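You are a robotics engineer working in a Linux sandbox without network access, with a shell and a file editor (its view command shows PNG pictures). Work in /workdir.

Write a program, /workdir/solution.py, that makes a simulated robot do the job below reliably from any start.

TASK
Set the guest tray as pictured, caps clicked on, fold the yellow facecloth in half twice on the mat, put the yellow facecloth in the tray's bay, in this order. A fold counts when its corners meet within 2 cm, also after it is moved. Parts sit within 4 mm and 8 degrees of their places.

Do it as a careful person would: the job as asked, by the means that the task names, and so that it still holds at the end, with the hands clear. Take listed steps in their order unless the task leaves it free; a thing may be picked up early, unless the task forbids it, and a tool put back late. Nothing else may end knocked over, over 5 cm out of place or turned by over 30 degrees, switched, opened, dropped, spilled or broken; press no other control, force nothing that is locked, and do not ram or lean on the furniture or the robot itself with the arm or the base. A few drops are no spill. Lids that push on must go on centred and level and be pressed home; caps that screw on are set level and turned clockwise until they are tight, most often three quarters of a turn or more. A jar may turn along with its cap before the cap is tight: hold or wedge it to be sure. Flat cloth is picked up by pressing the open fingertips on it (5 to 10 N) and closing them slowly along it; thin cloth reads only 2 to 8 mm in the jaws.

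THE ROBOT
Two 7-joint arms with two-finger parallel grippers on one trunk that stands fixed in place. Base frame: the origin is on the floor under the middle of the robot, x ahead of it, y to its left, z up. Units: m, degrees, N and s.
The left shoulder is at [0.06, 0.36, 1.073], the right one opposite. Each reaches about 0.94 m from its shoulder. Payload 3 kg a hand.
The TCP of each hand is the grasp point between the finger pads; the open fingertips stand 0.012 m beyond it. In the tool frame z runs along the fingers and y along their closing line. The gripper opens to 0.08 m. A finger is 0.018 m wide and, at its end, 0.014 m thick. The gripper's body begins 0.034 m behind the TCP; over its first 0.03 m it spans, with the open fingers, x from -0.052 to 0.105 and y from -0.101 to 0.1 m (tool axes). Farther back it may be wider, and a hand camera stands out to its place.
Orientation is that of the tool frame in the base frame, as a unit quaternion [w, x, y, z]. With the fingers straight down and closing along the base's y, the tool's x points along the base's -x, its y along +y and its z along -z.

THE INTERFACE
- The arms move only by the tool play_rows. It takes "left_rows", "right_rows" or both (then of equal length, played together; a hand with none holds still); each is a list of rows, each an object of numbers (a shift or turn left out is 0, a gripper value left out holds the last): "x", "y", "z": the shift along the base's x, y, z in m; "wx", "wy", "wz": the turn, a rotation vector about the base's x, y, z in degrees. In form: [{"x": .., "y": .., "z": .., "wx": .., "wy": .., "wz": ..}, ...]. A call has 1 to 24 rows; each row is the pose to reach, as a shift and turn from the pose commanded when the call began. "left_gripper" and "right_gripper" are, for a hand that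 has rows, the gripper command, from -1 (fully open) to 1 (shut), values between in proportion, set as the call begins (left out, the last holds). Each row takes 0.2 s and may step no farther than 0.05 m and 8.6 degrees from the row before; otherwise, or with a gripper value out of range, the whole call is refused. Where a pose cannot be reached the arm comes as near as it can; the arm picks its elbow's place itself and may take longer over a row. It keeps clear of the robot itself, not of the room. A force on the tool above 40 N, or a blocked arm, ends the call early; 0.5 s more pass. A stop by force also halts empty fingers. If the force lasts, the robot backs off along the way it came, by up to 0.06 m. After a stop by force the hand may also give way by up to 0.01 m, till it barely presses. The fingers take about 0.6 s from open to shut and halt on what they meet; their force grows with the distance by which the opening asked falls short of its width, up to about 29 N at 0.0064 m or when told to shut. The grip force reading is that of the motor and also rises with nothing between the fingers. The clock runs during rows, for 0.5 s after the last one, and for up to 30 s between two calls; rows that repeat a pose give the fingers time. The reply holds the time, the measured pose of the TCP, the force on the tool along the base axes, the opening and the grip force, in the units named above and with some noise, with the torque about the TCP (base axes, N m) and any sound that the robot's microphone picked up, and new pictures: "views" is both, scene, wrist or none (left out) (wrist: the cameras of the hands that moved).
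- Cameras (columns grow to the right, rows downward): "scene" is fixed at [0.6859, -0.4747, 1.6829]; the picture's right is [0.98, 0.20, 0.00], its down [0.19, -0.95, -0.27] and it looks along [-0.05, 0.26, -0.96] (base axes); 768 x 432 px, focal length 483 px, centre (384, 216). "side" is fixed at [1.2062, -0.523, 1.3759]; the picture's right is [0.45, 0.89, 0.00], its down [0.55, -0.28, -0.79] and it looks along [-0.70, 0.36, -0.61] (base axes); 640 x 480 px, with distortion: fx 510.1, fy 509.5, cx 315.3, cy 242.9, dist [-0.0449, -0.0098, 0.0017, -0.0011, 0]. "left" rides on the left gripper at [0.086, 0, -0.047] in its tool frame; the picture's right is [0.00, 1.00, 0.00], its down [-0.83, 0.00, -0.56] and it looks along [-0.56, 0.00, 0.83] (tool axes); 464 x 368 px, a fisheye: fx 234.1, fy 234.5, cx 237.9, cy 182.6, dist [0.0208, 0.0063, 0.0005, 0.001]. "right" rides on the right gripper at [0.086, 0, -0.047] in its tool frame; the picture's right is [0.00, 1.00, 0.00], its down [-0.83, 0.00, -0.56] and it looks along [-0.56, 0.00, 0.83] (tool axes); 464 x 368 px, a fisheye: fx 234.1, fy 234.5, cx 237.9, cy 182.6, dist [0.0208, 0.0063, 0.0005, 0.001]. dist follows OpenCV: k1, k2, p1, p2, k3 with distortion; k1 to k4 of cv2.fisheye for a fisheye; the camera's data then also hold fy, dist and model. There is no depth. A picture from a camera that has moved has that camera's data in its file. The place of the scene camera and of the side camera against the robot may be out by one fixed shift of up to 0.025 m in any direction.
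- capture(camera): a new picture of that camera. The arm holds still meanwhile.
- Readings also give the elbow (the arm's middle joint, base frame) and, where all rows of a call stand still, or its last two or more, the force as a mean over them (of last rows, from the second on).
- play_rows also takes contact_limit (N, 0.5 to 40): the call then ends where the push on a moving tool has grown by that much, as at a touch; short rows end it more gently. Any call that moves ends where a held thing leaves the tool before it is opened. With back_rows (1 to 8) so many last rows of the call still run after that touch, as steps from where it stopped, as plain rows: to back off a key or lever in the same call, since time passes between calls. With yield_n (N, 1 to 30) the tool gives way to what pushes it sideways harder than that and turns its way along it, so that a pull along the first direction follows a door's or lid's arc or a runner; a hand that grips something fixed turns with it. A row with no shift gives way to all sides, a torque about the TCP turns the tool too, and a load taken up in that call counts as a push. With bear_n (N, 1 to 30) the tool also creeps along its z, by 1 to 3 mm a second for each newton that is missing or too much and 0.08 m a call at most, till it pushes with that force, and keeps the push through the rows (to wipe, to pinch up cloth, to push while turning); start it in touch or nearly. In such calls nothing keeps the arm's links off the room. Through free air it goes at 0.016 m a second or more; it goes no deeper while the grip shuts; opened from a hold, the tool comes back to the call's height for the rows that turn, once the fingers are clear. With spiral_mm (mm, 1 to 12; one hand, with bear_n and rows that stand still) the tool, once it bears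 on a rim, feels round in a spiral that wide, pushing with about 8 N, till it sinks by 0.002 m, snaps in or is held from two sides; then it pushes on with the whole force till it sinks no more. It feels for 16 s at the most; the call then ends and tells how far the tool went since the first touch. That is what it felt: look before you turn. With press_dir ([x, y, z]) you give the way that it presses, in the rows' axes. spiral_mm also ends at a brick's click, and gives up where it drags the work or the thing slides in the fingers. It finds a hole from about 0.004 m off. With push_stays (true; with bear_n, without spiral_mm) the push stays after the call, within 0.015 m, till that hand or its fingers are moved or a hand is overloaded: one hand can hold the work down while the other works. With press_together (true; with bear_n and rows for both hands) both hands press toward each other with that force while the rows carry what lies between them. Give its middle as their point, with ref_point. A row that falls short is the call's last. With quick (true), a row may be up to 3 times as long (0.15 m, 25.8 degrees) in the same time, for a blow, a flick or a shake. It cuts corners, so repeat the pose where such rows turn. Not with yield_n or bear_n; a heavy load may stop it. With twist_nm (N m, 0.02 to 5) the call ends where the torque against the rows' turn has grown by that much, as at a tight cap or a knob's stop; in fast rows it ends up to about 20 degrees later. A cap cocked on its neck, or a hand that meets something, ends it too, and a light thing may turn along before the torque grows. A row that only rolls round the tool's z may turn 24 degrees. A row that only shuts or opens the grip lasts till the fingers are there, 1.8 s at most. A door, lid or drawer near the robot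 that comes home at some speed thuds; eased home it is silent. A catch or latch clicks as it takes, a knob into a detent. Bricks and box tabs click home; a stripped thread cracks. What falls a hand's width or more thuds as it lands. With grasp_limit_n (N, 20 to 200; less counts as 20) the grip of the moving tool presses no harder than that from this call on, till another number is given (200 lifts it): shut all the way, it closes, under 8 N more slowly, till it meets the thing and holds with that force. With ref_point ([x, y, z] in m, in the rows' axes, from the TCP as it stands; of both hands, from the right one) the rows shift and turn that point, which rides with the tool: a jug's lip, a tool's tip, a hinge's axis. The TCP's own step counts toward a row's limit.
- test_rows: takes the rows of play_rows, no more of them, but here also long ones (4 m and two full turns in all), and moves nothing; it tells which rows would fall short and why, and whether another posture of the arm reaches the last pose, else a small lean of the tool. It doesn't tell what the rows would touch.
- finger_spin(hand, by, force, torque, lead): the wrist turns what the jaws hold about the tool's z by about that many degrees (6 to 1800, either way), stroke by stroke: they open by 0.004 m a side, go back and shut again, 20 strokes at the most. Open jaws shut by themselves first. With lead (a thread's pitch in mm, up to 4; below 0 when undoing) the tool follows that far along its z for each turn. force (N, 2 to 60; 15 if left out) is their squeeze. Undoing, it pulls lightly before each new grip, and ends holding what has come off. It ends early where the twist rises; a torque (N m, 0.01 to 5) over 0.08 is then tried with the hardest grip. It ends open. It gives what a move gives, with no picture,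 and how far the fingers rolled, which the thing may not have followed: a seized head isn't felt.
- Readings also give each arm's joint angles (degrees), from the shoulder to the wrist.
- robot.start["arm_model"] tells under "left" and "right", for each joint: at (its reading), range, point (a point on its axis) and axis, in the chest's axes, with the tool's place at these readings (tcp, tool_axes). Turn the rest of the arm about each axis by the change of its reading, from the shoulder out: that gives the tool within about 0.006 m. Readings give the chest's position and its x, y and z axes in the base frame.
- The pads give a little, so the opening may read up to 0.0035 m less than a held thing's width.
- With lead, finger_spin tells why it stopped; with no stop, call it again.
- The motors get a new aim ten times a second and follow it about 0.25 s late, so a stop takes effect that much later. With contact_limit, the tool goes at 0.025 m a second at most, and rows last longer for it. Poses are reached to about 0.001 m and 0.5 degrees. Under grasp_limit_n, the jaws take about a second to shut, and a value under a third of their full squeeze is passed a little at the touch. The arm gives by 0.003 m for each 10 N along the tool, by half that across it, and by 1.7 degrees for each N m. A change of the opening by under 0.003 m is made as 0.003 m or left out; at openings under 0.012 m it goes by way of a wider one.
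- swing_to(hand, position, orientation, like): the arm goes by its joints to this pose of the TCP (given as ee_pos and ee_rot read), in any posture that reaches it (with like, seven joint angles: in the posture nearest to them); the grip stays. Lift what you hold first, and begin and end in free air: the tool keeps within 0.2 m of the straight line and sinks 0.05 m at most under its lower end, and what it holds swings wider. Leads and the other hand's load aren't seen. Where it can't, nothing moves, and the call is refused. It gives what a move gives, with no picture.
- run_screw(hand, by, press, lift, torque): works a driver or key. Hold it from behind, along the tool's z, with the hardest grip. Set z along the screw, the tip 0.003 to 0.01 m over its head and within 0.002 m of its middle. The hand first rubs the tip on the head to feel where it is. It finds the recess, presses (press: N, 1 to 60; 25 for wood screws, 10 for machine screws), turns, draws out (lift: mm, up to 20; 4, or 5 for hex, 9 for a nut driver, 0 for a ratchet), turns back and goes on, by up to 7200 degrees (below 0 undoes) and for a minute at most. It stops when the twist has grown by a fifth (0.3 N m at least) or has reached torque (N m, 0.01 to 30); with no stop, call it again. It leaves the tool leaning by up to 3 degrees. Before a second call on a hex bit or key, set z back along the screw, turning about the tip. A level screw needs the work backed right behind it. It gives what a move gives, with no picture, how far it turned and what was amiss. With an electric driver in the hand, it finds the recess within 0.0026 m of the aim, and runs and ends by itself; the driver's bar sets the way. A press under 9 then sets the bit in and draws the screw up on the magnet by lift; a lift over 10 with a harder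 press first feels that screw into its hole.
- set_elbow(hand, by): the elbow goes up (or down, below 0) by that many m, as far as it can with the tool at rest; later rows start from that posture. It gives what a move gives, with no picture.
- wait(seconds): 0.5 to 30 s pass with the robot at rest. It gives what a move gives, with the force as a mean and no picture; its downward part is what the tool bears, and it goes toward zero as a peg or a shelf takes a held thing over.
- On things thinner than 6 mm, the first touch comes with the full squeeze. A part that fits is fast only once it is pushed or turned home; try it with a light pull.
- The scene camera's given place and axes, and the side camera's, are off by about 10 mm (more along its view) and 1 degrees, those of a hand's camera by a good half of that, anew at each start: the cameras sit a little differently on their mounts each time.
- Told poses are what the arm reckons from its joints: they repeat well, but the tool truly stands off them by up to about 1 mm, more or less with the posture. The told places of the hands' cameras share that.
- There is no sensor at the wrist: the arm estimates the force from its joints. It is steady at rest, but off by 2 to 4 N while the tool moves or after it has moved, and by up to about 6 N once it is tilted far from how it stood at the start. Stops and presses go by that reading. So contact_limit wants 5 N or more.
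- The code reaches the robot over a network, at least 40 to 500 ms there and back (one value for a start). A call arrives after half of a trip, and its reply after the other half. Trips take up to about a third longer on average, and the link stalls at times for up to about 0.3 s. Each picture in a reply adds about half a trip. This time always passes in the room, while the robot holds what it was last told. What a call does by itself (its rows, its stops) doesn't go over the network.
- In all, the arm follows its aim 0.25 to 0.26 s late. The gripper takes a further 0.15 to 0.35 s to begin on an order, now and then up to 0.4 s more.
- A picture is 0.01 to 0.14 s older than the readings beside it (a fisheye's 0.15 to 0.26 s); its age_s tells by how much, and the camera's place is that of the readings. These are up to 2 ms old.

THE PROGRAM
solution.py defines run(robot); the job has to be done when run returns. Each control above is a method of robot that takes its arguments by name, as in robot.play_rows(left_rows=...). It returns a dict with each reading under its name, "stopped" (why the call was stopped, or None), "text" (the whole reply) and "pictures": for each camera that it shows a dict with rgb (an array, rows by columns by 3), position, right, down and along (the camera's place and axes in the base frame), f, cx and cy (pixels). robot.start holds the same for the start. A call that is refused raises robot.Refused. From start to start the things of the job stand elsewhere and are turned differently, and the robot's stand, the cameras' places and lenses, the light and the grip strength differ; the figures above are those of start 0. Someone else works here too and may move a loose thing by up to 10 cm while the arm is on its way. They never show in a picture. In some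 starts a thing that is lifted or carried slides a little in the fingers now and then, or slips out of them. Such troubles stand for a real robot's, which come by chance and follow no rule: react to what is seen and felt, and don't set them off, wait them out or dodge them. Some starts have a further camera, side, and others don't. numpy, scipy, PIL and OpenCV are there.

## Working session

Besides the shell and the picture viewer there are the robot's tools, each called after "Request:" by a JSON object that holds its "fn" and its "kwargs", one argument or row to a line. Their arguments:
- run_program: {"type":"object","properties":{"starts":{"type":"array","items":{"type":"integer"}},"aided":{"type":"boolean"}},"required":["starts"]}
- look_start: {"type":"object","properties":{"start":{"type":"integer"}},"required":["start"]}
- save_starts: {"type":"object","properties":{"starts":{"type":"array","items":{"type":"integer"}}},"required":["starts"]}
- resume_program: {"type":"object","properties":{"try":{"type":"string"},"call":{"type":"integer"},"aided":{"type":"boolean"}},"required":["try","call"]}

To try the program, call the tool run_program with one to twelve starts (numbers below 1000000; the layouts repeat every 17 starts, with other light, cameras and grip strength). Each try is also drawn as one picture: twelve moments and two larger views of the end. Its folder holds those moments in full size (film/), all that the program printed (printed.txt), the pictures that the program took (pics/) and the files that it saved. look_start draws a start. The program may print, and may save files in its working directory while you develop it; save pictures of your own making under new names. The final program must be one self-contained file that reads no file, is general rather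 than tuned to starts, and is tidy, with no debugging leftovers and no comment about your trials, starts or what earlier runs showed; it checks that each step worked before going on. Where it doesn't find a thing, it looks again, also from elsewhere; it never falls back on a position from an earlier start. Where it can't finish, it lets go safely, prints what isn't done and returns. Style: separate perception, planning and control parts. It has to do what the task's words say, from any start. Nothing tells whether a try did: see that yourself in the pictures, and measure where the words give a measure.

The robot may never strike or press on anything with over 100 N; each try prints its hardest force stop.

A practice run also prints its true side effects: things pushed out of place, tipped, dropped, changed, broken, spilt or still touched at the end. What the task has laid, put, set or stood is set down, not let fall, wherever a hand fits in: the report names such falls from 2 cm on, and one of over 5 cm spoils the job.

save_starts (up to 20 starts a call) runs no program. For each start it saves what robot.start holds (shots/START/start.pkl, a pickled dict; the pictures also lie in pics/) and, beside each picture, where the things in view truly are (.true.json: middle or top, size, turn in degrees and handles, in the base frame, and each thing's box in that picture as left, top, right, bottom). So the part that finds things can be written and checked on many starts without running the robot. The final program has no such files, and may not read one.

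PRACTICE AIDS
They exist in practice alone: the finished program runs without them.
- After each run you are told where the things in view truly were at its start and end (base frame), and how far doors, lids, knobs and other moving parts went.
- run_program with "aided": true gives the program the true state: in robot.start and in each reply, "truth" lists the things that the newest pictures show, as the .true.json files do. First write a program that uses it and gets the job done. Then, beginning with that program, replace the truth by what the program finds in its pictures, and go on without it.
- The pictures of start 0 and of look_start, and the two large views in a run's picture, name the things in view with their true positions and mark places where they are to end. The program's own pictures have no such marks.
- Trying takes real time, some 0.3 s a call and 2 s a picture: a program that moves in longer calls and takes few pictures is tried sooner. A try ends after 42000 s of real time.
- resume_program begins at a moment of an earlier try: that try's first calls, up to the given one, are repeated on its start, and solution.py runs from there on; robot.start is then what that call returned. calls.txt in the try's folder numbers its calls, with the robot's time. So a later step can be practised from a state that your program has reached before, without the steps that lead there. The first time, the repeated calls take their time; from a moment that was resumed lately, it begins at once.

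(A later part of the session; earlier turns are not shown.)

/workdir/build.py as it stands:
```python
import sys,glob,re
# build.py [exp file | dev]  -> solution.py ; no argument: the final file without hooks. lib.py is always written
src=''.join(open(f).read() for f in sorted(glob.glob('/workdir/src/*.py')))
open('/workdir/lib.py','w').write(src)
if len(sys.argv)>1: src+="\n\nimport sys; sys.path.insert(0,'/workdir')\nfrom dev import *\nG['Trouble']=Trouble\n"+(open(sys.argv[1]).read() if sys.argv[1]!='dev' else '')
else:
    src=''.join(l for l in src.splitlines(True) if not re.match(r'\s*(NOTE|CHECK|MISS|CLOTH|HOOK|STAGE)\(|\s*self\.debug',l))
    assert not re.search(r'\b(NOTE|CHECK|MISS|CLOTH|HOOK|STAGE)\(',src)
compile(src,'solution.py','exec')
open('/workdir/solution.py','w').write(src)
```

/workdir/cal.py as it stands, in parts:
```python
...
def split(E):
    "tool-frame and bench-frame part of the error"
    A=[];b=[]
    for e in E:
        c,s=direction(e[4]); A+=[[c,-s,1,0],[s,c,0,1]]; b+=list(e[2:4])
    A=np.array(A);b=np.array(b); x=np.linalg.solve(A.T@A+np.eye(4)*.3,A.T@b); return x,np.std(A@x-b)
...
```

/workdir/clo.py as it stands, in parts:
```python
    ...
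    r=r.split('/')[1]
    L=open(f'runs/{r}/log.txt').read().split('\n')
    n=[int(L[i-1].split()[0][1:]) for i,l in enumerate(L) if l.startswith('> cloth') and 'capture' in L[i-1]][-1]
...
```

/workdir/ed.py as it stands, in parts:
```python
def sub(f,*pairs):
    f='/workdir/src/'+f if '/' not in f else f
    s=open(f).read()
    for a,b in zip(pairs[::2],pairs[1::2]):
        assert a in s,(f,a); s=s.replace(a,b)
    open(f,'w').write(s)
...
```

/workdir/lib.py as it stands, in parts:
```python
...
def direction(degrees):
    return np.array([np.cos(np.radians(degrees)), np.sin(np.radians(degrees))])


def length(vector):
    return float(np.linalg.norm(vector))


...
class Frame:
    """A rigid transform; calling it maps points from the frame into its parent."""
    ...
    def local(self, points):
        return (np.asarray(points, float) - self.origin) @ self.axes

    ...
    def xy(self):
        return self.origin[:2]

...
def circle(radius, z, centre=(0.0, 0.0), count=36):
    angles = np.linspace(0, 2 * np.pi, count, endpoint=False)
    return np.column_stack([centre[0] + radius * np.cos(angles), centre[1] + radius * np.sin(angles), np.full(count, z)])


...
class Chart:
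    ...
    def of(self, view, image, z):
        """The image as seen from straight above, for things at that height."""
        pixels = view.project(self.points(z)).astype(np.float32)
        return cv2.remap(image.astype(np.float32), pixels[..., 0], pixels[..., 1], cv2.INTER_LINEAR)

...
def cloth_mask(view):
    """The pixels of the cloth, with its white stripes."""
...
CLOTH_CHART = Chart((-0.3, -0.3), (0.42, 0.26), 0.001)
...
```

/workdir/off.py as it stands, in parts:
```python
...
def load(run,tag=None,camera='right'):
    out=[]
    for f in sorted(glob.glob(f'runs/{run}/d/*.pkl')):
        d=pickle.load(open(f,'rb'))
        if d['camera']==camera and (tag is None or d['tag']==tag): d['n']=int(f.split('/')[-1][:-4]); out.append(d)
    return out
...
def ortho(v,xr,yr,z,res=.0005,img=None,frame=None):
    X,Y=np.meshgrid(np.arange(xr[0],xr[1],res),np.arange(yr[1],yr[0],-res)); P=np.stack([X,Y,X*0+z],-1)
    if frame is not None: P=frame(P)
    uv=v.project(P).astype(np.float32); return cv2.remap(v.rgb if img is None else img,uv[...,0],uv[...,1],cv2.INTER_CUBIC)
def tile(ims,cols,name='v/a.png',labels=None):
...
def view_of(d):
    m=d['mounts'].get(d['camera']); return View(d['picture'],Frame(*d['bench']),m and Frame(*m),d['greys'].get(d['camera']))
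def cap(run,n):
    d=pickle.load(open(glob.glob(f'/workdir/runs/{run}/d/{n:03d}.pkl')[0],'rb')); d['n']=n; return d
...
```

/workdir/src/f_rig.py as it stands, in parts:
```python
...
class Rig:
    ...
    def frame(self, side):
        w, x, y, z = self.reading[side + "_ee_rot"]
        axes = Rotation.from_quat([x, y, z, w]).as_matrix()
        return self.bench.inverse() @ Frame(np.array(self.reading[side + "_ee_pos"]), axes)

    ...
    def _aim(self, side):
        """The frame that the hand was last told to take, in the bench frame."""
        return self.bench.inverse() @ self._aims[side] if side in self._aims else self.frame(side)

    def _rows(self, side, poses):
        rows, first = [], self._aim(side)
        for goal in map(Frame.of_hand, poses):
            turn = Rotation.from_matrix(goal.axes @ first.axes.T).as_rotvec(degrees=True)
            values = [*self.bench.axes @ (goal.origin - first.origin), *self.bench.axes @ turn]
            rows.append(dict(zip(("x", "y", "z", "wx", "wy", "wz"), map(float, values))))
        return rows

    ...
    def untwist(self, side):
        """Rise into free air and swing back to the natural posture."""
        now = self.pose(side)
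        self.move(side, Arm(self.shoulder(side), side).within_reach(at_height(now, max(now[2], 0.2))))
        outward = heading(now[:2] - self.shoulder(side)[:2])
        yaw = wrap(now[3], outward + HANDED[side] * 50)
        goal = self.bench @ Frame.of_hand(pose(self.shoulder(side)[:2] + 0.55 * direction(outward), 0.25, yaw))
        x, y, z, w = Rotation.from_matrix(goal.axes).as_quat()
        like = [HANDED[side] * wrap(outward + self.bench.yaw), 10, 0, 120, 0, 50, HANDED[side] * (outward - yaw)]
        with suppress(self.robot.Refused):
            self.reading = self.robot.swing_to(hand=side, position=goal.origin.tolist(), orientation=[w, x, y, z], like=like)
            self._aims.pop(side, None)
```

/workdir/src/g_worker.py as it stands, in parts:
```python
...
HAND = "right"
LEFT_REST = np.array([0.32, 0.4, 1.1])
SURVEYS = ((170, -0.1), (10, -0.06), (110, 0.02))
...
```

View /workdir/start0/pics/000_side.png

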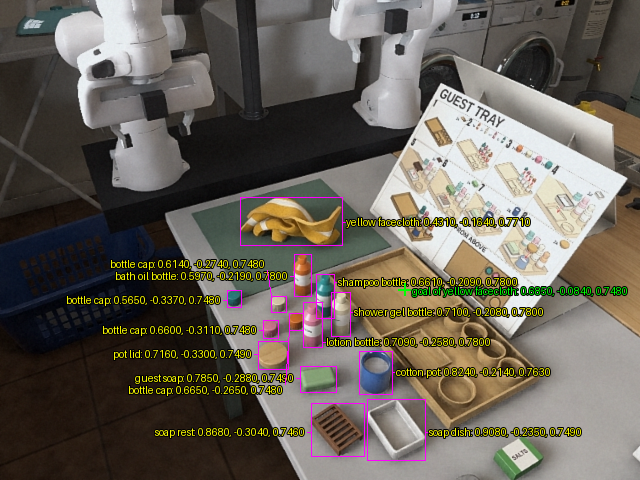

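```bash
cd /workdir && cat cs.py; ls runs/040_start14 ; cat > /tmp/a.py <<'E'
import pickle,glob,numpy as np
f=sorted(glob.glob('runs/040_start14/d/*.pkl'),key=lambda f:int(f.split('/')[-1][:-4]))[-1]
for t in pickle.load(open(f,'rb'))['truth']:
    if 'cloth' in t['name'] or 'bay' in t['name']: print(t)
E
./py /tmp/a.py; python cs.py 40 | cut -c1-900
```

```text
"cs.py RUN[_starts]: cloth story per start"
import sys,glob,re,numpy as np
a=sys.argv[1].split('_'); runs=sorted(glob.glob(f'runs/{int(a[0]):03d}_start*'),key=lambda r:int(r.split('start')[1]))
if len(a)>1: runs=[r for r in runs if r.split('start')[1] in a[1].split(',')]
for r in runs:
    out=[];t=0;opens=[];w=[]
    for l in open(r+'/log.txt'):
        if m:=re.search(r' t=([\d.]+)',l): t=float(m[1])
        if 'STOP' in l and (m:=re.search(r'(\d+(\.\d+)?) N',l.split('STOP')[1])) and float(m[1])>30: out.append('[%sN@%s]'%(m[1],l.split()[0]))
        elif 'STOP' in l and 'held thing' in l: out.append('[lost@%s]'%l.split()[0])
        if m:=re.match(r'> CLOTH (\w+)( area ([\d.]+))?( true (\[.*\]) open ([\d.]+))?',l):
            C=np.array(eval(m[5]),float) if m[5] else None
            if m[1]=='sight': out.append(str(round(float(m[3])*100)))
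            elif m[1]=='fold1' and C is not None:
                P=min(([(0,1),(3,2)],[(0,3),(1,2)]),key=lambda P:sum(np.linalg.norm(C[i]-C[j]) for i,j in P)); D=[]
                for i,j in sorted(P,key=lambda p:C[p[0],1]):
                    d=(C[i]-C[j])*(1 if C[i,2]>C[j,2] else -1); D.append([int(-d[0]),int(-d[1])])
                out.append('\n    F1 a%s %s'%(m[3],D))
            elif m[1] in('fold2','fold3') and C is not None:
                S=C[np.argsort(C[:,2])]; D=np.linalg.norm(C[:,None,:2]-C[None,:,:2],axis=2).max()
                S=S[:,[1,0]]*[-1,1] if m[1]=='fold3' else S
                out.append('\n    F%s a%s u%s v%s max %d'%(m[1][4],m[3],(S[0,1]-S[1:,1]).astype(int).tolist(),(S[1:,0]-S[0,0]).astype(int).tolist(),D))
            elif m[1][:4]=='fold': out.append('\n    F%s a%s'%(m[1][4],m[3]))
        elif l.startswith('> flaps'): out.append(re.sub(r'\s+',' ',l[8:].replace('.','')).strip())
        elif l.startswith('> pinched') and out and 'F' in out[-2:][0]+out[-1]: out.append('w'+'/'.join(str(round(float(x)*1000,1)) for x in re.findall(r"', ([\d.]+)",l)))
        elif l.startswith(('> no ','> flat but','> in bay','TROUBLE','> M ')): out.append('<'+l.strip('> \n')+'>')
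        elif l.startswith('> round') and out: out.append('\n   round t%d:'%t)
    print(r[5:],'t=%d'%t,' '.join(out),open(r+'/printed.txt').read()[-300:].strip())
calls.txt
d
film
film.png
log.txt
pics
printed.txt
solution.py
{'name': 'yellow facecloth', 'centre': [0.683, -0.032, 0.761], 'corners': [[0.752, 0.029, 0.758], [0.625, 0.03, 0.751], [0.62, -0.095, 0.751], [0.745, -0.096, 0.753]], 'top_z': 0.781, 'own_corners': [[0.625, 0.03, 0.751], [0.632, 0.03, 0.769], [0.618, 0.022, 0.765], [0.621, 0.025, 0.759]], 'lies_open': 0.26}
{'name': "tray's bay", 'top': [0.683, -0.035, 0.748], 'size': [0.16, 0.16], 'yaw': 0.0}
040_start0 t=2144 <M INJECT pink bottle 0.045> <M tumbled pink bottle 0.9600 [0.297 0.052 0.015] 89> <M find ([257, 44, 15], 89) true [257, 44, 15] 90 #100> [lost@#115] <M tumbled pink bottle 0.9100 [0.323 0.018 0.016] 90> <M find ([285, 32, 16], 90) true [284, 33, 15] 90 #125> <M tumbled pink bottle 0.9500 [0.421 0.028 0.016] 91> <M find ([381, 35, 15], 91) true [381, 35, 15] 90 #136> <M tumbled pink bottle 0.9500 [ 0.344  0.018 -0.001] 0> <M find ([344, 18, 40], 0) true [343, 18, 40] 0 #154> [lost@#186] <M tumbled orange bottle 0.7100 [ 0.183 -0.055 -0.001] 1> <M find ([182, -56, 40], 0) true [182, -56, 40] 0 #197> 
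   round t920: 27 41 60 56 68 67 64 54 [41N@#501] 74 [41N@#515] [58N@#522] 78 [58N@#537] [142N@#544] 86 [142N@#561] 100 
    F1 a0.54 [[7, -8], [7, 11]] [118 131 13] [129 129 10] <M across False> w8.2 
    F2 a0.26 u[9, 11, 3] v[9, -2, 9] max 13 [126 137 15] <M across [127, 132]> 
    F3 a0.27 u[4, 7, -10] v[9, 1, -1] max 17 [117 137 20] <M across [130, 135]> 
    F3 a0.28 u[10, 17, 1] v[10, 3, 0] max 17 [126 145 23] <M across [132, 137]> 
   round t1555: 34 29 57 [142N@#674] 105 [49N@#689] 
    F1 a0.54 [[3, -7], [16, 1]] [125 130 7] [118 134 16] <M across False> 
    F1 a0.53 [[3, -7], [-9, -2]] [124 129 5] [125 131 8] <M across False> w12.5 
    F2 a0.28 u[-10, 6, -24] v[-3, 10, -1] max 31 [108 140 32] <M across [118, 130]> 
    F2 a0.29 u[11, 29, 0] v[4, 16, 2] max 33 [126 154 32] <M across [120, 132]> 
   round t1800: 31 41 46 [142N@#777] 58 46 [142N@#816] 101 
    F1 a0.54 [[10, 3], [21, 13]] [128 128 8] [133 134 19] <M across False> 
    F1 a0.54 [[10, 3], [14, 8]] [125 130 7] [127 129 8] <M across False> w5.1 
    F2 a0.29 u[-11, 0, -25] v[-32, -12, -25] max 35 [116 135 19] <M across [142, 147]> 
    F2 a0.29 u[5, 14, -8] v[-32, -11, -29] max 32 Stopped: the cloth is not folded and in the bay.
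Not done: fold the facecloth and put it in the bay.
040_start1 t=1546 <M tumbled pink cap 0.9800 [ 0.178 -0.099 -0.   ] 1> <M find ([178, -99, 9], 0) true [178, -99, 8] 0 #157> <M INJECT orange cap 0.10499999999999997> <M tumbled orange cap 0.9900 [0.276 0.05  0.012] 89> <M find ([268, 50, 12], 89) true [268, 49, 12] 90 #206> <M tumbled orange cap 1.0000 [0.288 0.032 0.012] 91> <M find ([282, 39, 12], 91) true [283, 38, 12] 90 #224> [43N@#233] <M tumbled orange cap 0.7000 [0.274 0.023 0.015] 132> <M tumbled orange cap 0.3000 [0.07  0.143 0.026] 93> <M tumbled orange cap 0.8700 [0.277 0.019 0.018] 174> <M find ([278, 19, 9], 174) true [327, 35, 46] 27 #267> <M tumbled orange cap 1.0000 [0.287 0.023 0.013] 91> <M find ([295, 22, 12], 91) true [296, 22, 12] 90 #287> <M tumbled orange cap 0.9400 [0.306 0.023 0.   ] 2> <M find ([306, 23, 8], 0) true [306, 22, 8] 0 #305> [43N@#313] [43N@#325] [43N@#335] [43N@#345] [43N@#366] [43N@#379] [43N@#38
   round t1068: 33 45 45 41 45 48 [40N@#531] [43N@#535] 95 105 
    F1 a0.54 [[-10, 6], [13, 12]] [121 131 10] [133 133 18] <M across False> 
    F1 a0.52 [[-9, 4], [-3, 7]] [122 131 9] [125 131 8] <M across False> w6.9 
    F2 a0.27 u[6, 6, -10] v[4, -3, -9] max 20 [122 139 17] <M across [132, 137]> 
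    F3 a0.27 u[1, 4, -12] v[3, -7, -20] max 26 [116 131 15] <M across [136, 141]> <in bay [-0.0691 -0.0661  0.    ] [0.0668 0.0717 0.    ]> The tray is set and the folded facecloth lies in its bay.
040_start2 t=925 [40N@#47] [40N@#77] [40N@#89] [40N@#101] [40N@#102] [40N@#115] [40N@#127] [40N@#141] [40N@#154] [40N@#167] [40N@#199] [40N@#221] [40N@#222] [40N@#235] [40N@#247] [40N@#259] 
   round t581: 26 47 69 68 [40N@#342] 101 [40N@#360] 104 
    F1 a0.54 [[-10, 5], [19, 13]] [124 133 9] [134 136 22] <M across False> 
    F1 a0.52 [[-9, 3], [4, 7]] [127 132 11] [129 130 11] <M across False> w6.7 
    F2 a0.27 u[4, 4, -13] v[3, -3, -7] max 19 [121 136 15] <M across [131, 136]> 
    F3 a0.27 u[5, 8, -11] v[3, -2, -15] max 24 [116 133 17] <M across [135, 140]> 
    F3 a0.28 u[13, 21, 2] v[5, 1, -14] max 24 [123 138 15] <M across [135, 140]> <in bay [-0.0785 -0.0682  0.    ] [0.0648 0.0672 0.    ]> The tray is set and the folded facecloth lies in its bay.
040_start3 t=1104 <M INJECT orange bottle 0.045> <M tumbled orange bottle 0.9700 [0.287 0.058 0.014] 90> <M find ([252, 38, 15], 90) true [250, 39, 15] 90 #128> <M tumbled orange bottle 0.8800 [ 0.384  0.081 -0.003] 0> <M find ([384, 81, 40], 0) true [382, 82, 40] 0 #148> [40N@#223] [40N@#224] [40N@#246] [40N@#259] [40N@#271] [40N@#283] 
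   round t633: 28 [40N@#315] 38 41 [40N@#348] [40N@#352] 81 103 
    F1 a0.53 [[-8, 12], [17, 12]] 
   round t862: 54 104 
    F1 a0.53 [[-9, 10], [17, 15]] [126 132 10] [128 133 13] <M across False> <no fold plan False> 
   round t957: 54 59 [40N@#480] 104 
    F1 a0.53 [[-6, 13], [14, 14]] [124 131 7] [130 131 13] <M across False> <no fold plan False> Stopped: the cloth is not folded and in the bay.
Not done: fold the facecloth and put it in the bay.
040_start7 t=1062 <M INJECT orange cap 0.05999999999999999> <M tumbled orange cap 0.8700 [0.265 0.047 0.017] 179> <M find ([265, 47, 9], 179) true [265, 46, 8] 180 #195> <M tumbled orange cap 0.9800 [0.286 0.024 0.012] 91> <M find ([295, 23, 12], 91) true [295, 22, 12] 90 #218> <M tumbled orange cap 0.9800 [ 0.313  0.018 -0.   ] 3> <M find ([312, 18, 8], 0) true [313, 18, 8] 0 #236> [40N@#279] [40N@#290] [40N@#300] [40N@#301] [40N@#314] [40N@#326] [40N@#338] 
   round t773: 22 45 [40N@#388] 73 [40N@#410] 102 
    F1 a0.54 [[-7, 8], [21, 14]] [124 130 6] [134 135 21] <M across False> 
    F1 a0.52 [[-6, 7], [4, 11]] [125 130 7] [123 128 5] <M across False> w8.3 
    F2 a0.28 u[7, -9, -16] v[3, -13, -13] max 28 [121 136 15] <M across [135, 140]> 
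    F3 a0.27 u[0, -13, -20] v[4, -17, -20] max 31 [113 133 20] <M across [134, 139]> 
    F3 a0.28 u[9, 2, 0] v[4, -19, -20] max 25 [125 130 7] <M across [139, 144]> <in bay [-0.0769 -0.0737  0.    ] [0.0582 0.0692 0.    ]> The tray is set and the folded facecloth lies in its bay.
040_start8 t=2150 [lost@#45] <M INJECT pink bottle 0.08999999999999997> <M tumbled pink bottle 0.9600 [0.278 0.047 0.016] 90> <M find ([239, 58, 16], 90) true [239, 58, 15] 90 #118> [lost@#222] <M tumbled soap dish 1.0000 [-0.071  0.077  0.011] 0> <M find ([-71, 77, 20], 0) true [-72, 78, 20] 0 #233> <M no move pink bottle> <M tumbled pink bottle 0.9500 [0.278 0.047 0.016] 90> <M find ([239, 58, 16], 90) true [239, 58, 15] 90 #328> <M no move pink bottle> <M tumbled pink bottle 0.9800 [0.278 0.047 0.016] 90> <M find ([239, 58, 16], 90) true [239, 58, 15] 90 #345> <M tumbled soap dish 0.9900 [-0.072  0.076  0.011] 0> <M find ([-72, 77, 20], 0) true [-73, 78, 20] 0 #362> 
   round t892: 22 53 71 102 <flat but no fold False> w0.0 w6.7 51 81 105 <flat but no fold False> w0.0/4.1 w6.8 103 <flat but no fold False> w0.0/4.7 w13.0 105 <flat but no fold False> w0.0/4.9 w8.6 104 <flat but no fold False> w0.0/6.8 w13.0 105 <flat but no fold False> w0.0/4.3 w8.3 [57N@#689] 104 <flat but no fold False> w0.0/4.7 w12.8 [57N@#709] [101N@#716] 105 <flat but no fold False> w0.0/4.3 w8.8 [101N@#734] [120N@#741] 104 <flat but no fold False> w0.0/8.6 w12.4 [120N@#759] [106N@#766] 105 <flat but no fold False> w0.0/4.5 w11.9 [120N@#784] [50N@#791] 106 <flat but no fold False> w0.0/4.3 w12.8 [120N@#809] [78N@#816] 105 <flat but no fold False> w0.0/0.0 w8.1/12.8 [120N@#834] [138N@#841] 105 <flat but no fold False> w0.0/4.7 w12.8 [138N@#859] [150N@#866] 105 <flat but no fold False> w0.0/4.3 w8.5 [150N@#886] [86N@#893] 104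 <flat but no fold False> w0.0/4.7 w12.8 [150N@#911] [50N@
Not done: put the pink bottle in its place; put the pink cap in its place; put the soap dish in its place; put the soap rest in its place; put the soap in its place; fold the facecloth and put it in the bay.
040_start9 t=1317 <M INJECT orange bottle 0.045> <M tumbled orange bottle 0.8600 [0.291 0.054 0.015] 89> <M find ([252, 43, 16], 89) true [253, 42, 15] 90 #127> <M tumbled orange bottle 0.7600 [ 0.379  0.    -0.001] 0> <M find ([379, 0, 40], 0) true [381, -1, 40] 0 #145> <M tumbled teal cap 0.9900 [ 0.271 -0.121 -0.   ] 2> <M find ([271, -121, 8], 0) true [273, -121, 8] 0 #173> 
   round t639: 26 28 26 46 90 92 103 
    F1 a0.53 [[-4, 4], [10, 9]] [125 130 7] [131 131 14] <M across False> <no fold plan False> 
   round t932: 55 103 <flat but no fold False> w4.1/0.0 w4.1 106 
    F1 a0.53 [[-3, 6], [-5, 9]] [128 128 8] [126 131 9] <M across False> <no fold plan False> 
   round t1087: 54 95 104 
    F1 a0.53 [[-3, 0], [0, 7]] [124 131 7] [122 129 7] <M across False> w6.5 
    F2 a0.27 u[2, 6, -11] v[2, -4, -7] max 17 [123 142 19] <M across [131, 136]> 
    F3 a0.27 u[-13, -11, -43] v[2, 0, -15] max 45 [108 145 37] <M across [115, 123]> 
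    F3 a0.27 u[0, 7, -16] v[3, 2, -12] max 26 [121 140 19] <M across [130, 135]> <in bay [-0.0816 -0.0631  0.    ] [0.0542 0.0735 0.    ]> The tray is set and the folded facecloth lies in its bay.
040_start10 t=1370 <M INJECT cream bottle 0.045> <M tumbled cream bottle 0.8300 [0.278 0.072 0.015] 90> <M find ([245, 49, 15], 90) true [245, 48, 15] 90 #124> <M tumbled cream bottle 0.7900 [ 0.394  0.082 -0.002] 1> <M find ([394, 82, 40], 0) true [394, 81, 40] 0 #145> 
   round t678: 27 40 41 43 43 41 41 40 101 
    F1 a0.52 [[-4, 8], [5, 12]] [123 131 8] [126 131 9] <M across False> <no fold plan False> 
   round t1060: 53 56 52 104 
    F1 a0.52 [[-4, 2], [8, 8]] [124 129 5] [125 130 7] <M across False> w7.3 
    F2 a0.29 u[-32, -30, -9] v[8, 6, 3] max 32 [143 148 43] <M across [130, 135]> 
    F2 a0.27 u[-9, 7, -5] v[-2, -9, -3] max 17 [117 132 15] <M across [73, 132]> 
    F3 a0.26 u[-12, 7, -10] v[-3, -10, -22] max 24 [117 130 13] <M across [131, 138]> <in bay [-0.0676 -0.072   0.    ] [0.067  0.0698 0.    ]> The tray is set and the folded facecloth lies in its bay.
040_start12 t=1801 <M tumbled pot lid 0.8800 [ 0.389 -0.149  0.025] 177> <M find ([390, -148, 16], 177) true [390, -148, 9] 0 #244> <M tumbled pot lid 0.2100 [0.062 0.078 0.027] 17> <M tumbled pot lid 0.1800 [0.118 0.062 0.043] 42> <M tumbled pot lid 0.9000 [ 0.434 -0.15  -0.001] 4> <M find ([434, -151, 9], 0) true [435, -151, 9] 0 #289> 
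   round t689: 23 [lost@#326] 28 51 43 53 73 103 
    F1 a0.52 [[-3, 9], [10, 14]] [124 129 5] [127 132 11] <M across False> w5.1 
    F2 a0.28 u[-6, 8, -25] v[-2, -10, -8] max 33 [114 141 27] <M across [133, 138]> 
    F2 a0.29 u[1, 18, -13] v[0, -7, -8] max 31 [120 147 27] <M across [133, 140]> 
    F2 a0.29 u[21, 4, -8] v[-5, 2, -8] max 29 [124 149 25] <M across [135, 142]> 
   round t1042: 31 41 50 57 64 59 62 80 76 74 [lost@#665] 74 58 78 101 
    F1 a0.52 [[-3, 4], [-1, 12]] [122 129 7] [124 129 5] <M across False> <no fold plan False> 
   round t1647: 53 57 103 
    F1 a0.53 [[-9, 10], [6, 15]] [117 131 14] [126 131 9] <M across False> <no fold plan False> Stopped: the cloth is not folded and in the bay.
Not done: fold the facecloth and put it in the bay.
040_start13 t=1267 <M INJECT orange bottle 0.045> <M tumbled orange bottle 0.9500 [0.289 0.071 0.015] 90> <M find ([264, 40, 15], 90) true [264, 39, 15] 90 #126> <M tumbled orange bottle 0.8700 [ 0.204 -0.116 -0.002] 0> <M find ([204, -116, 40], 0) true [204, -117, 40] 0 #146> 
   round t685: 30 54 56 [40N@#360] [40N@#364] 90 [40N@#384] 104 
    F1 a0.53 [[-10, 11], [18, 16]] [121 131 10] [133 134 19] <M across False> 
    F1 a0.51 [[-9, 10], [4, 14]] [121 131 10] [129 129 10] <M across False> <no fold plan False> 
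   round t931: 53 [40N@#440] 60 [40N@#459] 105 
    F1 a0.51 [[-8, 8], [6, 12]] [122 131 9] [127 132 11] <M across False> <no fold plan False> 
   round t1069: 53 57 [40N@#522] 102 [40N@#545] 100 
    F1 a0.51 [[-17, 18], [8, 22]] Stopped: the cloth is not folded and in the bay.
Not done: fold the facecloth and put it in the bay.
040_start14 t=1077 <M INJECT cream bottle 0.045> <M tumbled cream bottle 0.8700 [0.286 0.061 0.015] 90> <M find ([247, 49, 15], 90) true [248, 48, 15] 90 #114> <M tumbled cream bottle 0.8500 [ 0.342 -0.081 -0.002] 0> <M find ([342, -81, 40], 0) true [342, -82, 40] 0 #133> <M tumbled soap dish 1.0000 [ 0.514  0.026 -0.   ] 1> <M find ([513, 26, 9], 0) true [514, 25, 9] 0 #235> 
   round t682: 26 24 50 97 [50N@#407] 105 [101N@#426] 
    F1 a0.53 [[0, 10], [12, 8]] [127 132 11] [127 132 11] <M across False> <no fold plan False> 
   round t897: 54 [62N@#452] 104 [58N@#473] 
    F1 a0.54 [[-16, 8], [13, 20]] [124 132 8] [132 133 17] <M across False> 
    F1 a0.53 [[-15, 6], [3, 14]] [124 131 7] [128 128 8] <M across False> w7.4 
    F2 a0.26 u[6, 7, -7] v[5, 4, -3] max 15 [122 137 15] <M across [126, 131]> 
    F3 a0.26 u[4, 7, -7] v[5, 8, 0] max 16 [118 133 15] <M across [129, 134]> <in bay [-0.0633 -0.0627  0.    ] [0.072  0.0682 0.    ]> The tray is set and the folded facecloth lies in its bay.
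040_start16 t=1157 [40N@#74] [40N@#87] [40N@#100] <M INJECT orange bottle 0.045> <M tumbled orange bottle 0.9800 [0.283 0.068 0.015] 90> <M find ([261, 35, 15], 90) true [261, 33, 15] 90 #125> <M no move orange bottle> <M tumbled orange bottle 0.9500 [0.284 0.068 0.015] 90> <M find ([261, 35, 16], 90) true [261, 33, 15] 90 #142> [40N@#151] [40N@#164] [40N@#177] [40N@#191] [40N@#192] [40N@#205] [40N@#216] [40N@#227] [40N@#239] [40N@#252] <M no move orange bottle> <M tumbled orange bottle 0.9300 [0.284 0.068 0.015] 90> <M find ([261, 35, 15], 90) true [261, 33, 15] 90 #273> <M no move orange bottle> <M tumbled orange bottle 0.9200 [0.284 0.068 0.015] 90> <M find ([261, 35, 15], 90) true [261, 33, 15] 90 #290> 
   round t658: 26 48 [40N@#332] 50 95 [40N@#370] 101 
    F1 a0.52 [[-8, 2], [3, 13]] [121 131 10] [125 130 7] <M across False> <no fold plan False> 
   round t871: 53 57 53 [40N@#455] 103 
    F1 a0.52 [[-7, 2], [2, 11]] [121 131 10] [125 130 7] <M across False> w10.8 
    F2 a0.26 u[0, 5, -8] v[2, 2, 0] max 13 [123 138 15] <M across [124, 129]> 
    F3 a0.26 u[0, 5, -12] v[0, -3, -10] max 18 [120 137 17] <M across [130, 135]> 
    F3 a0.26 u[0, 5, -7] v[0, -3, -9] max 13 [124 137 13] <M across [132, 137]> <in bay [-0.0662 -0.0665  0.    ] [0.0663 0.0676 0.    ]> Not done: put the orange bottle in its place; put the orange cap in its place.
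```

```bash
cd /workdir && cat off.py sh.py; cat src/b_view.py | head -120
```

```text
"offline helpers"
import glob,pickle,numpy as np,cv2,importlib,sys
import lib; from lib import *
def load(run,tag=None,camera='right'):
    out=[]
    for f in sorted(glob.glob(f'runs/{run}/d/*.pkl')):
        d=pickle.load(open(f,'rb'))
        if d['camera']==camera and (tag is None or d['tag']==tag): d['n']=int(f.split('/')[-1][:-4]); out.append(d)
    return out
def true_bench(k):
    import tr; m=tr.truth(k%17)['mat']; return Frame.level(*m['top'][:2],.74,m['yaw'])
def ortho(v,xr,yr,z,res=.0005,img=None,frame=None):
    X,Y=np.meshgrid(np.arange(xr[0],xr[1],res),np.arange(yr[1],yr[0],-res)); P=np.stack([X,Y,X*0+z],-1)
    if frame is not None: P=frame(P)
    uv=v.project(P).astype(np.float32); return cv2.remap(v.rgb if img is None else img,uv[...,0],uv[...,1],cv2.INTER_CUBIC)
def tile(ims,cols,name='v/a.png',labels=None):
    H=max(i.shape[0] for i in ims); W=max(i.shape[1] for i in ims); out=np.zeros((H*-(-len(ims)//cols),W*cols,3),np.uint8)
    for k,i in enumerate(ims):
        if i.dtype!=np.uint8: i=np.clip(i*255,0,255).astype(np.uint8)
        if i.ndim==2: i=np.dstack([i]*3)
        i=i.copy()
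        if labels: cv2.putText(i,str(labels[k]),(3,12),0,.42,(0,0,0),3); cv2.putText(i,str(labels[k]),(3,12),0,.42,(255,255,0),1)
        out[k//cols*H:k//cols*H+i.shape[0],k%cols*W:k%cols*W+i.shape[1]]=i
    cv2.imwrite(name,out[:,:,::-1])
NAMES={'teal bottle':'shampoo bottle','pink bottle':'lotion bottle','cream bottle':'shower gel bottle','orange bottle':'bath oil bottle','soap':'guest soap'}
def true_parts(k):
    import json; b=true_bench(k); out={}
    for c in('scene','side'):
        T=json.load(open(f'/workdir/shots/{k%17}/pics/000_{c}.true.json'))['things']; caps=[x for x in T if x['name']=='bottle cap']
        for p in KIT:
            if p.shape is CAP: t=[caps[KIT.index(p)-4]] if len(caps)==4 else []
            else: t=[x for x in T if x['name']==NAMES.get(p.name,p.name)]
            if t: out.setdefault(p,Frame.level(*b.local(t[0]['centre'])[:2],0,t[0]['yaw']-b.yaw))
    return out
np.set_printoptions(suppress=True,precision=2,linewidth=200)

def view_of(d):
    m=d['mounts'].get(d['camera']); return View(d['picture'],Frame(*d['bench']),m and Frame(*m),d['greys'].get(d['camera']))
def cap(run,n):
    d=pickle.load(open(glob.glob(f'/workdir/runs/{run}/d/{n:03d}.pkl')[0],'rb')); d['n']=n; return d
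lib.NOTE=lambda *a:None
"sh.py RUN[_starts] [tags]: close-ups of the cloth, with true corners"
from off import *
a=sys.argv[1].split('_'); tags=tuple((sys.argv[2] if len(sys.argv)>2 else 'folded').split(',')); sc=float(sys.argv[3]) if len(sys.argv)>3 else 1.2
runs=[r for n in a[0].split(',') for r in sorted(glob.glob(f'runs/{int(n):03d}_start*'))] if len(a)==1 else [f'runs/{int(a[0]):03d}_start{k}' for k in a[1].split(',')]
ims=[];lab=[]
for r in runs:
    r=r.split('/')[1]
    for d in load(r):
        if not d['tag'].startswith(tags): continue
        v=view_of(d); b=Frame(*d['bench']); t=[x for x in d['truth'] or [] if 'cloth' in x['name']]
        P=CLOTH_CHART.xy[CLOTH_CHART.of(v,cloth_mask(v),.015)>.5] if not t else None
        c=b.local(t[0]['centre'])[:2] if t else P.mean(0); hx,hy=.11,(.145 if len(sys.argv)<5 else float(sys.argv[4]))
        im=ortho(v,(c[0]-hx,c[0]+hx),(c[1]-hy,c[1]+hy),.015,.001/sc).copy()
        for k,q in enumerate(b.local(t[0]['own_corners']) if t else []):
            p=(int((q[0]-c[0]+hx)*1000*sc),int((c[1]+hy-q[1])*1000*sc)); cv2.circle(im,p,2,(255,0,0),1); cv2.putText(im,str(k),np.add(p,(-10,-4)),0,.35,(0,0,255),1)
        ims.append(im); lab.append(r.replace('start','')+' #%d '%d['n']+d['tag'])
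tile(ims,int(1590/(220*sc)),labels=lab)


# ======================================================================================
# Perception: pictures
# ======================================================================================

class View:
    """A picture with its lens, its camera's frame and the camera's idea of grey."""

    def __init__(self, picture, bench, mount=None, grey=None):
        self.rgb = picture["rgb"]
        self.focal = np.array([picture["f"], picture.get("fy", picture["f"])])
        self.centre = np.array([picture["cx"], picture["cy"]]) - 0.5
        self.fisheye = picture.get("model") == "fisheye"
        self.dist = picture.get("dist")
        axes = Rotation.from_matrix(np.column_stack([picture[k] for k in ("right", "down", "along")]))
        self.told = Frame(np.array(picture["position"], float), axes.as_matrix())
        self.place(bench, mount)
        logs = np.log(cv2.GaussianBlur(self.rgb.astype(np.float32), (0, 0), 0.8) + 4)
        self.light = logs.mean(2)
        self.chroma = logs[..., :2] - logs[..., 1:]
        self.grey = self._commonest_bright_colour() if grey is None else grey
        self._likeness = {}

    def _commonest_bright_colour(self):
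        colours = self.chroma[self.light > np.percentile(self.light, 60)][::7]
        grey = np.median(colours, axis=0)
        for radius in (0.2, 0.1, 0.05):
            near = np.linalg.norm(colours - grey, axis=1) < radius
            grey = np.median(colours[near], axis=0) if near.any() else grey
        return grey

    def place(self, bench, mount=None):
        """Put the camera into the bench frame, corrected by the error of its mount."""
        self.frame = bench.inverse() @ self.told
        if mount is not None:
            self.frame = self.frame @ mount

    def project(self, points):
        local = self.frame.local(points)
        xy, depth = local[..., :2], local[..., 2:]
        if self.fisheye:
            radius = np.maximum(np.linalg.norm(xy, axis=-1, keepdims=True), 1e-9)
            angle = np.arctan2(radius, depth)
            xy = xy / radius * angle * np.polyval([*self.dist[::-1], 1.0], angle ** 2)
        else:
            xy = xy / np.maximum(depth, 1e-6)
            if self.dist is not None:
                square = np.minimum(np.sum(xy ** 2, axis=-1, keepdims=True), 2.0)
                xy = xy * np.polyval([self.dist[4], self.dist[1], self.dist[0], 1.0], square)
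        return xy * self.focal + self.centre

    def shows(self, points, margin=3):
        pixels = self.project(points)
        inside = np.all((pixels > margin) & (pixels < np.array(self.rgb.shape[1::-1]) - 1 - margin), axis=-1)
        return inside & (np.linalg.norm(pixels - self.centre, axis=-1) < self.focal[0] * 1.05)

    def sample(self, image, pixels, outside=np.nan):
        """Values of a one-channel image at fractional pixels."""
        return ndimage.map_coordinates(image, [pixels[..., 1], pixels[..., 0]], order=1, cval=outside)

    def likeness(self, colour):
        """How much each pixel is of that colour, from 0 to 1; shade makes no difference."""
        if colour not in self._likeness:
            wanted = np.array(COLOURS[colour], np.float32)
            size = length(wanted)
            tint = self.chroma - self.grey
            if colour == "yellow":
                burnt_out = cv2.GaussianBlur(self.rgb[..., 0], (0, 0), 0.8) > 248
                tint[..., 0] = np.where(burnt_out, np.maximum(tint[..., 0], tint[..., 1] * wanted[0] / wanted[1]), tint[..., 0])
            along = tint @ wanted / size ** 2
            aside = tint @ (wanted[::-1] * [1, -1]) / size
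            too_strong = np.clip(along - (1.35 if size < 0.6 else 2.0), 0, None) / 0.5
            hue = np.exp(-(aside / (0.035 + 0.2 * size)) ** 4 - too_strong ** 2)
            likeness = np.clip(along / 0.85, 0, 1) * hue * (self.light > 3.0)
            if colour == "cream":
                glare = np.clip((cv2.GaussianBlur(self.rgb.max(2), (0, 0), 0.8) - 244.0) / 8, 0, 1)
                likeness = np.maximum(likeness, glare * (self.light > 5.3))
            self._likeness[colour] = likeness.astype(np.float32)
        return self._likeness[colour]

    @cached_property
    def ridges(self):
        """Thin bright lines, such as the tops of walls."""
        return 10 * (cv2.GaussianBlur(self.light, (0, 0), 0.6) - cv2.GaussianBlur(self.light, (0, 0), 3.0))

    @cached_property
    def white_ridges(self):
        return self.ridges * np.exp(-(np.linalg.norm(self.chroma - self.grey, axis=2) / 0.17) ** 4)


class Chart:
    """A grid of cells over a level area: rows run along y, columns along x."""

    def __init__(self, low, high, cell):
        self.low, self.cell = np.array(low, float), cell
        self.xy = np.stack(np.meshgrid(*(np.arange(a, b, cell) for a, b in zip(low, high))), axis=-1)

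    def points(self, z):
        return np.dstack([self.xy, np.full(self.xy.shape[:2], z)])

    def of(self, view, image, z):
        """The image as seen from straight above, for things at that height."""
        pixels = view.project(self.points(z)).astype(np.float32)
        return cv2.remap(image.astype(np.float32), pixels[..., 0], pixels[..., 1], cv2.INTER_LINEAR)

    def stencil(self, weights, span, yaw):
        """A filter whose weights(x, y) are given in a turned frame."""
        marks = np.arange(-int(span / self.cell), int(span / self.cell) + 1) * self.cell
        x, y = np.meshgrid(marks, marks)
        c, s = direction(yaw)
        return weights(c * x + s * y, c * y - s * x).astype(np.float32)

    def matches(self, layers, span, yaws, count, apart):
        """The best (score, xy, yaw) of laying stencils on maps; layers lists (map, weights)."""
        scores = np.array([sum(cv2.filter2D(chart, -1, self.stencil(weights, span, yaw), borderType=cv2.BORDER_CONSTANT)
                               for chart, weights in layers) for yaw in yaws])
        best, found = scores.max(0), []
        for _ in range(count):
            cell = np.unravel_index(np.argmax(best), best.shape)
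```

```bash
cd /workdir && python - <<'E'
from ed import *
sub('f_rig.py','''        rows, first = [], self._aim(side)
        for goal in map(Frame.of_hand, poses):
            turn = Rotation.from_matrix(goal.axes @ first.axes.T).as_rotvec(degrees=True)
''','''        """The poses as shifts and turns from the hand's aim; turns run on beyond half a circle."""
        rows, first, turn = [], self._aim(side), np.zeros(3)
        for goal in map(Frame.of_hand, poses):
            short = Rotation.from_matrix(goal.axes @ first.axes.T).as_rotvec(degrees=True)
            turn = min((short, short * (1 - 360 / max(length(short), 1e-9))), key=lambda way: length(way - turn))
''','''max(now[2], 0.2))))
''','''max(now[2], 0.25))))
''','0.55 * direction(outward), 0.25, yaw','0.55 * direction(outward), max(now[2], 0.32), yaw')
sub('g_worker.py','[0.32, 0.4, 1.1]','[0.32, 0.4, 1.13]')
E
cat > f3.py <<'E'
"f3.py RUN[_starts] tag(folded 2|folded 3) scale max: ortho close-ups of the twice folded cloth with true corners (1=bottom..4=top)"
from off import *
a=sys.argv[1].split('_'); tag=sys.argv[2]; sc=float(sys.argv[3]); mx=int(sys.argv[4])
runs=[r for n in a[0].split(',') for r in sorted(glob.glob(f'runs/{int(n):03d}_start*'))] if len(a)==1 else [f'runs/{int(a[0]):03d}_start{k}' for k in a[1].split(',')]
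ims=[];lab=[]
for r in runs:
    r=r.split('/')[1]
    for l in open(f'runs/{r}/log.txt'):
        if 'capture right '+tag not in l or len(ims)>=mx: continue
        d=cap(r,int(l.split()[0][1:])); v=view_of(d); b=Frame(*d['bench']); t=[x for x in d['truth'] or [] if 'cloth' in x['name']]
        c=b.local(t[0]['centre'])[:2] if t else CLOTH_CHART.xy[CLOTH_CHART.of(v,cloth_mask(v),.015)>.5].mean(0); h=.095; z=.025
        im=ortho(v,(c[0]-h,c[0]+h),(c[1]-h,c[1]+h),z,.001/sc).copy()
        if t:
            C=b.local(t[0]['own_corners']); C=C[np.argsort(C[:,2])]; o=v.frame.origin
            for k,q in enumerate(C):
                q=o+(q-o)*(z-o[2])/(q[2]-o[2]); p=(int((q[0]-c[0]+h)*1000*sc),int((c[1]+h-q[1])*1000*sc)); cv2.circle(im,p,2,(255,0,0),1); cv2.putText(im,str(k+1),np.add(p,(3,-3)),0,.35,(0,0,255),1)
        ims.append(im); lab.append(r.replace('start','')+' #%d '%d['n'])
tile(ims,int(1590/(190*sc)),labels=lab)
E
python build.py && ./py f3.py 40 "folded 3" 2.05 12
```

```text
(no output)
```

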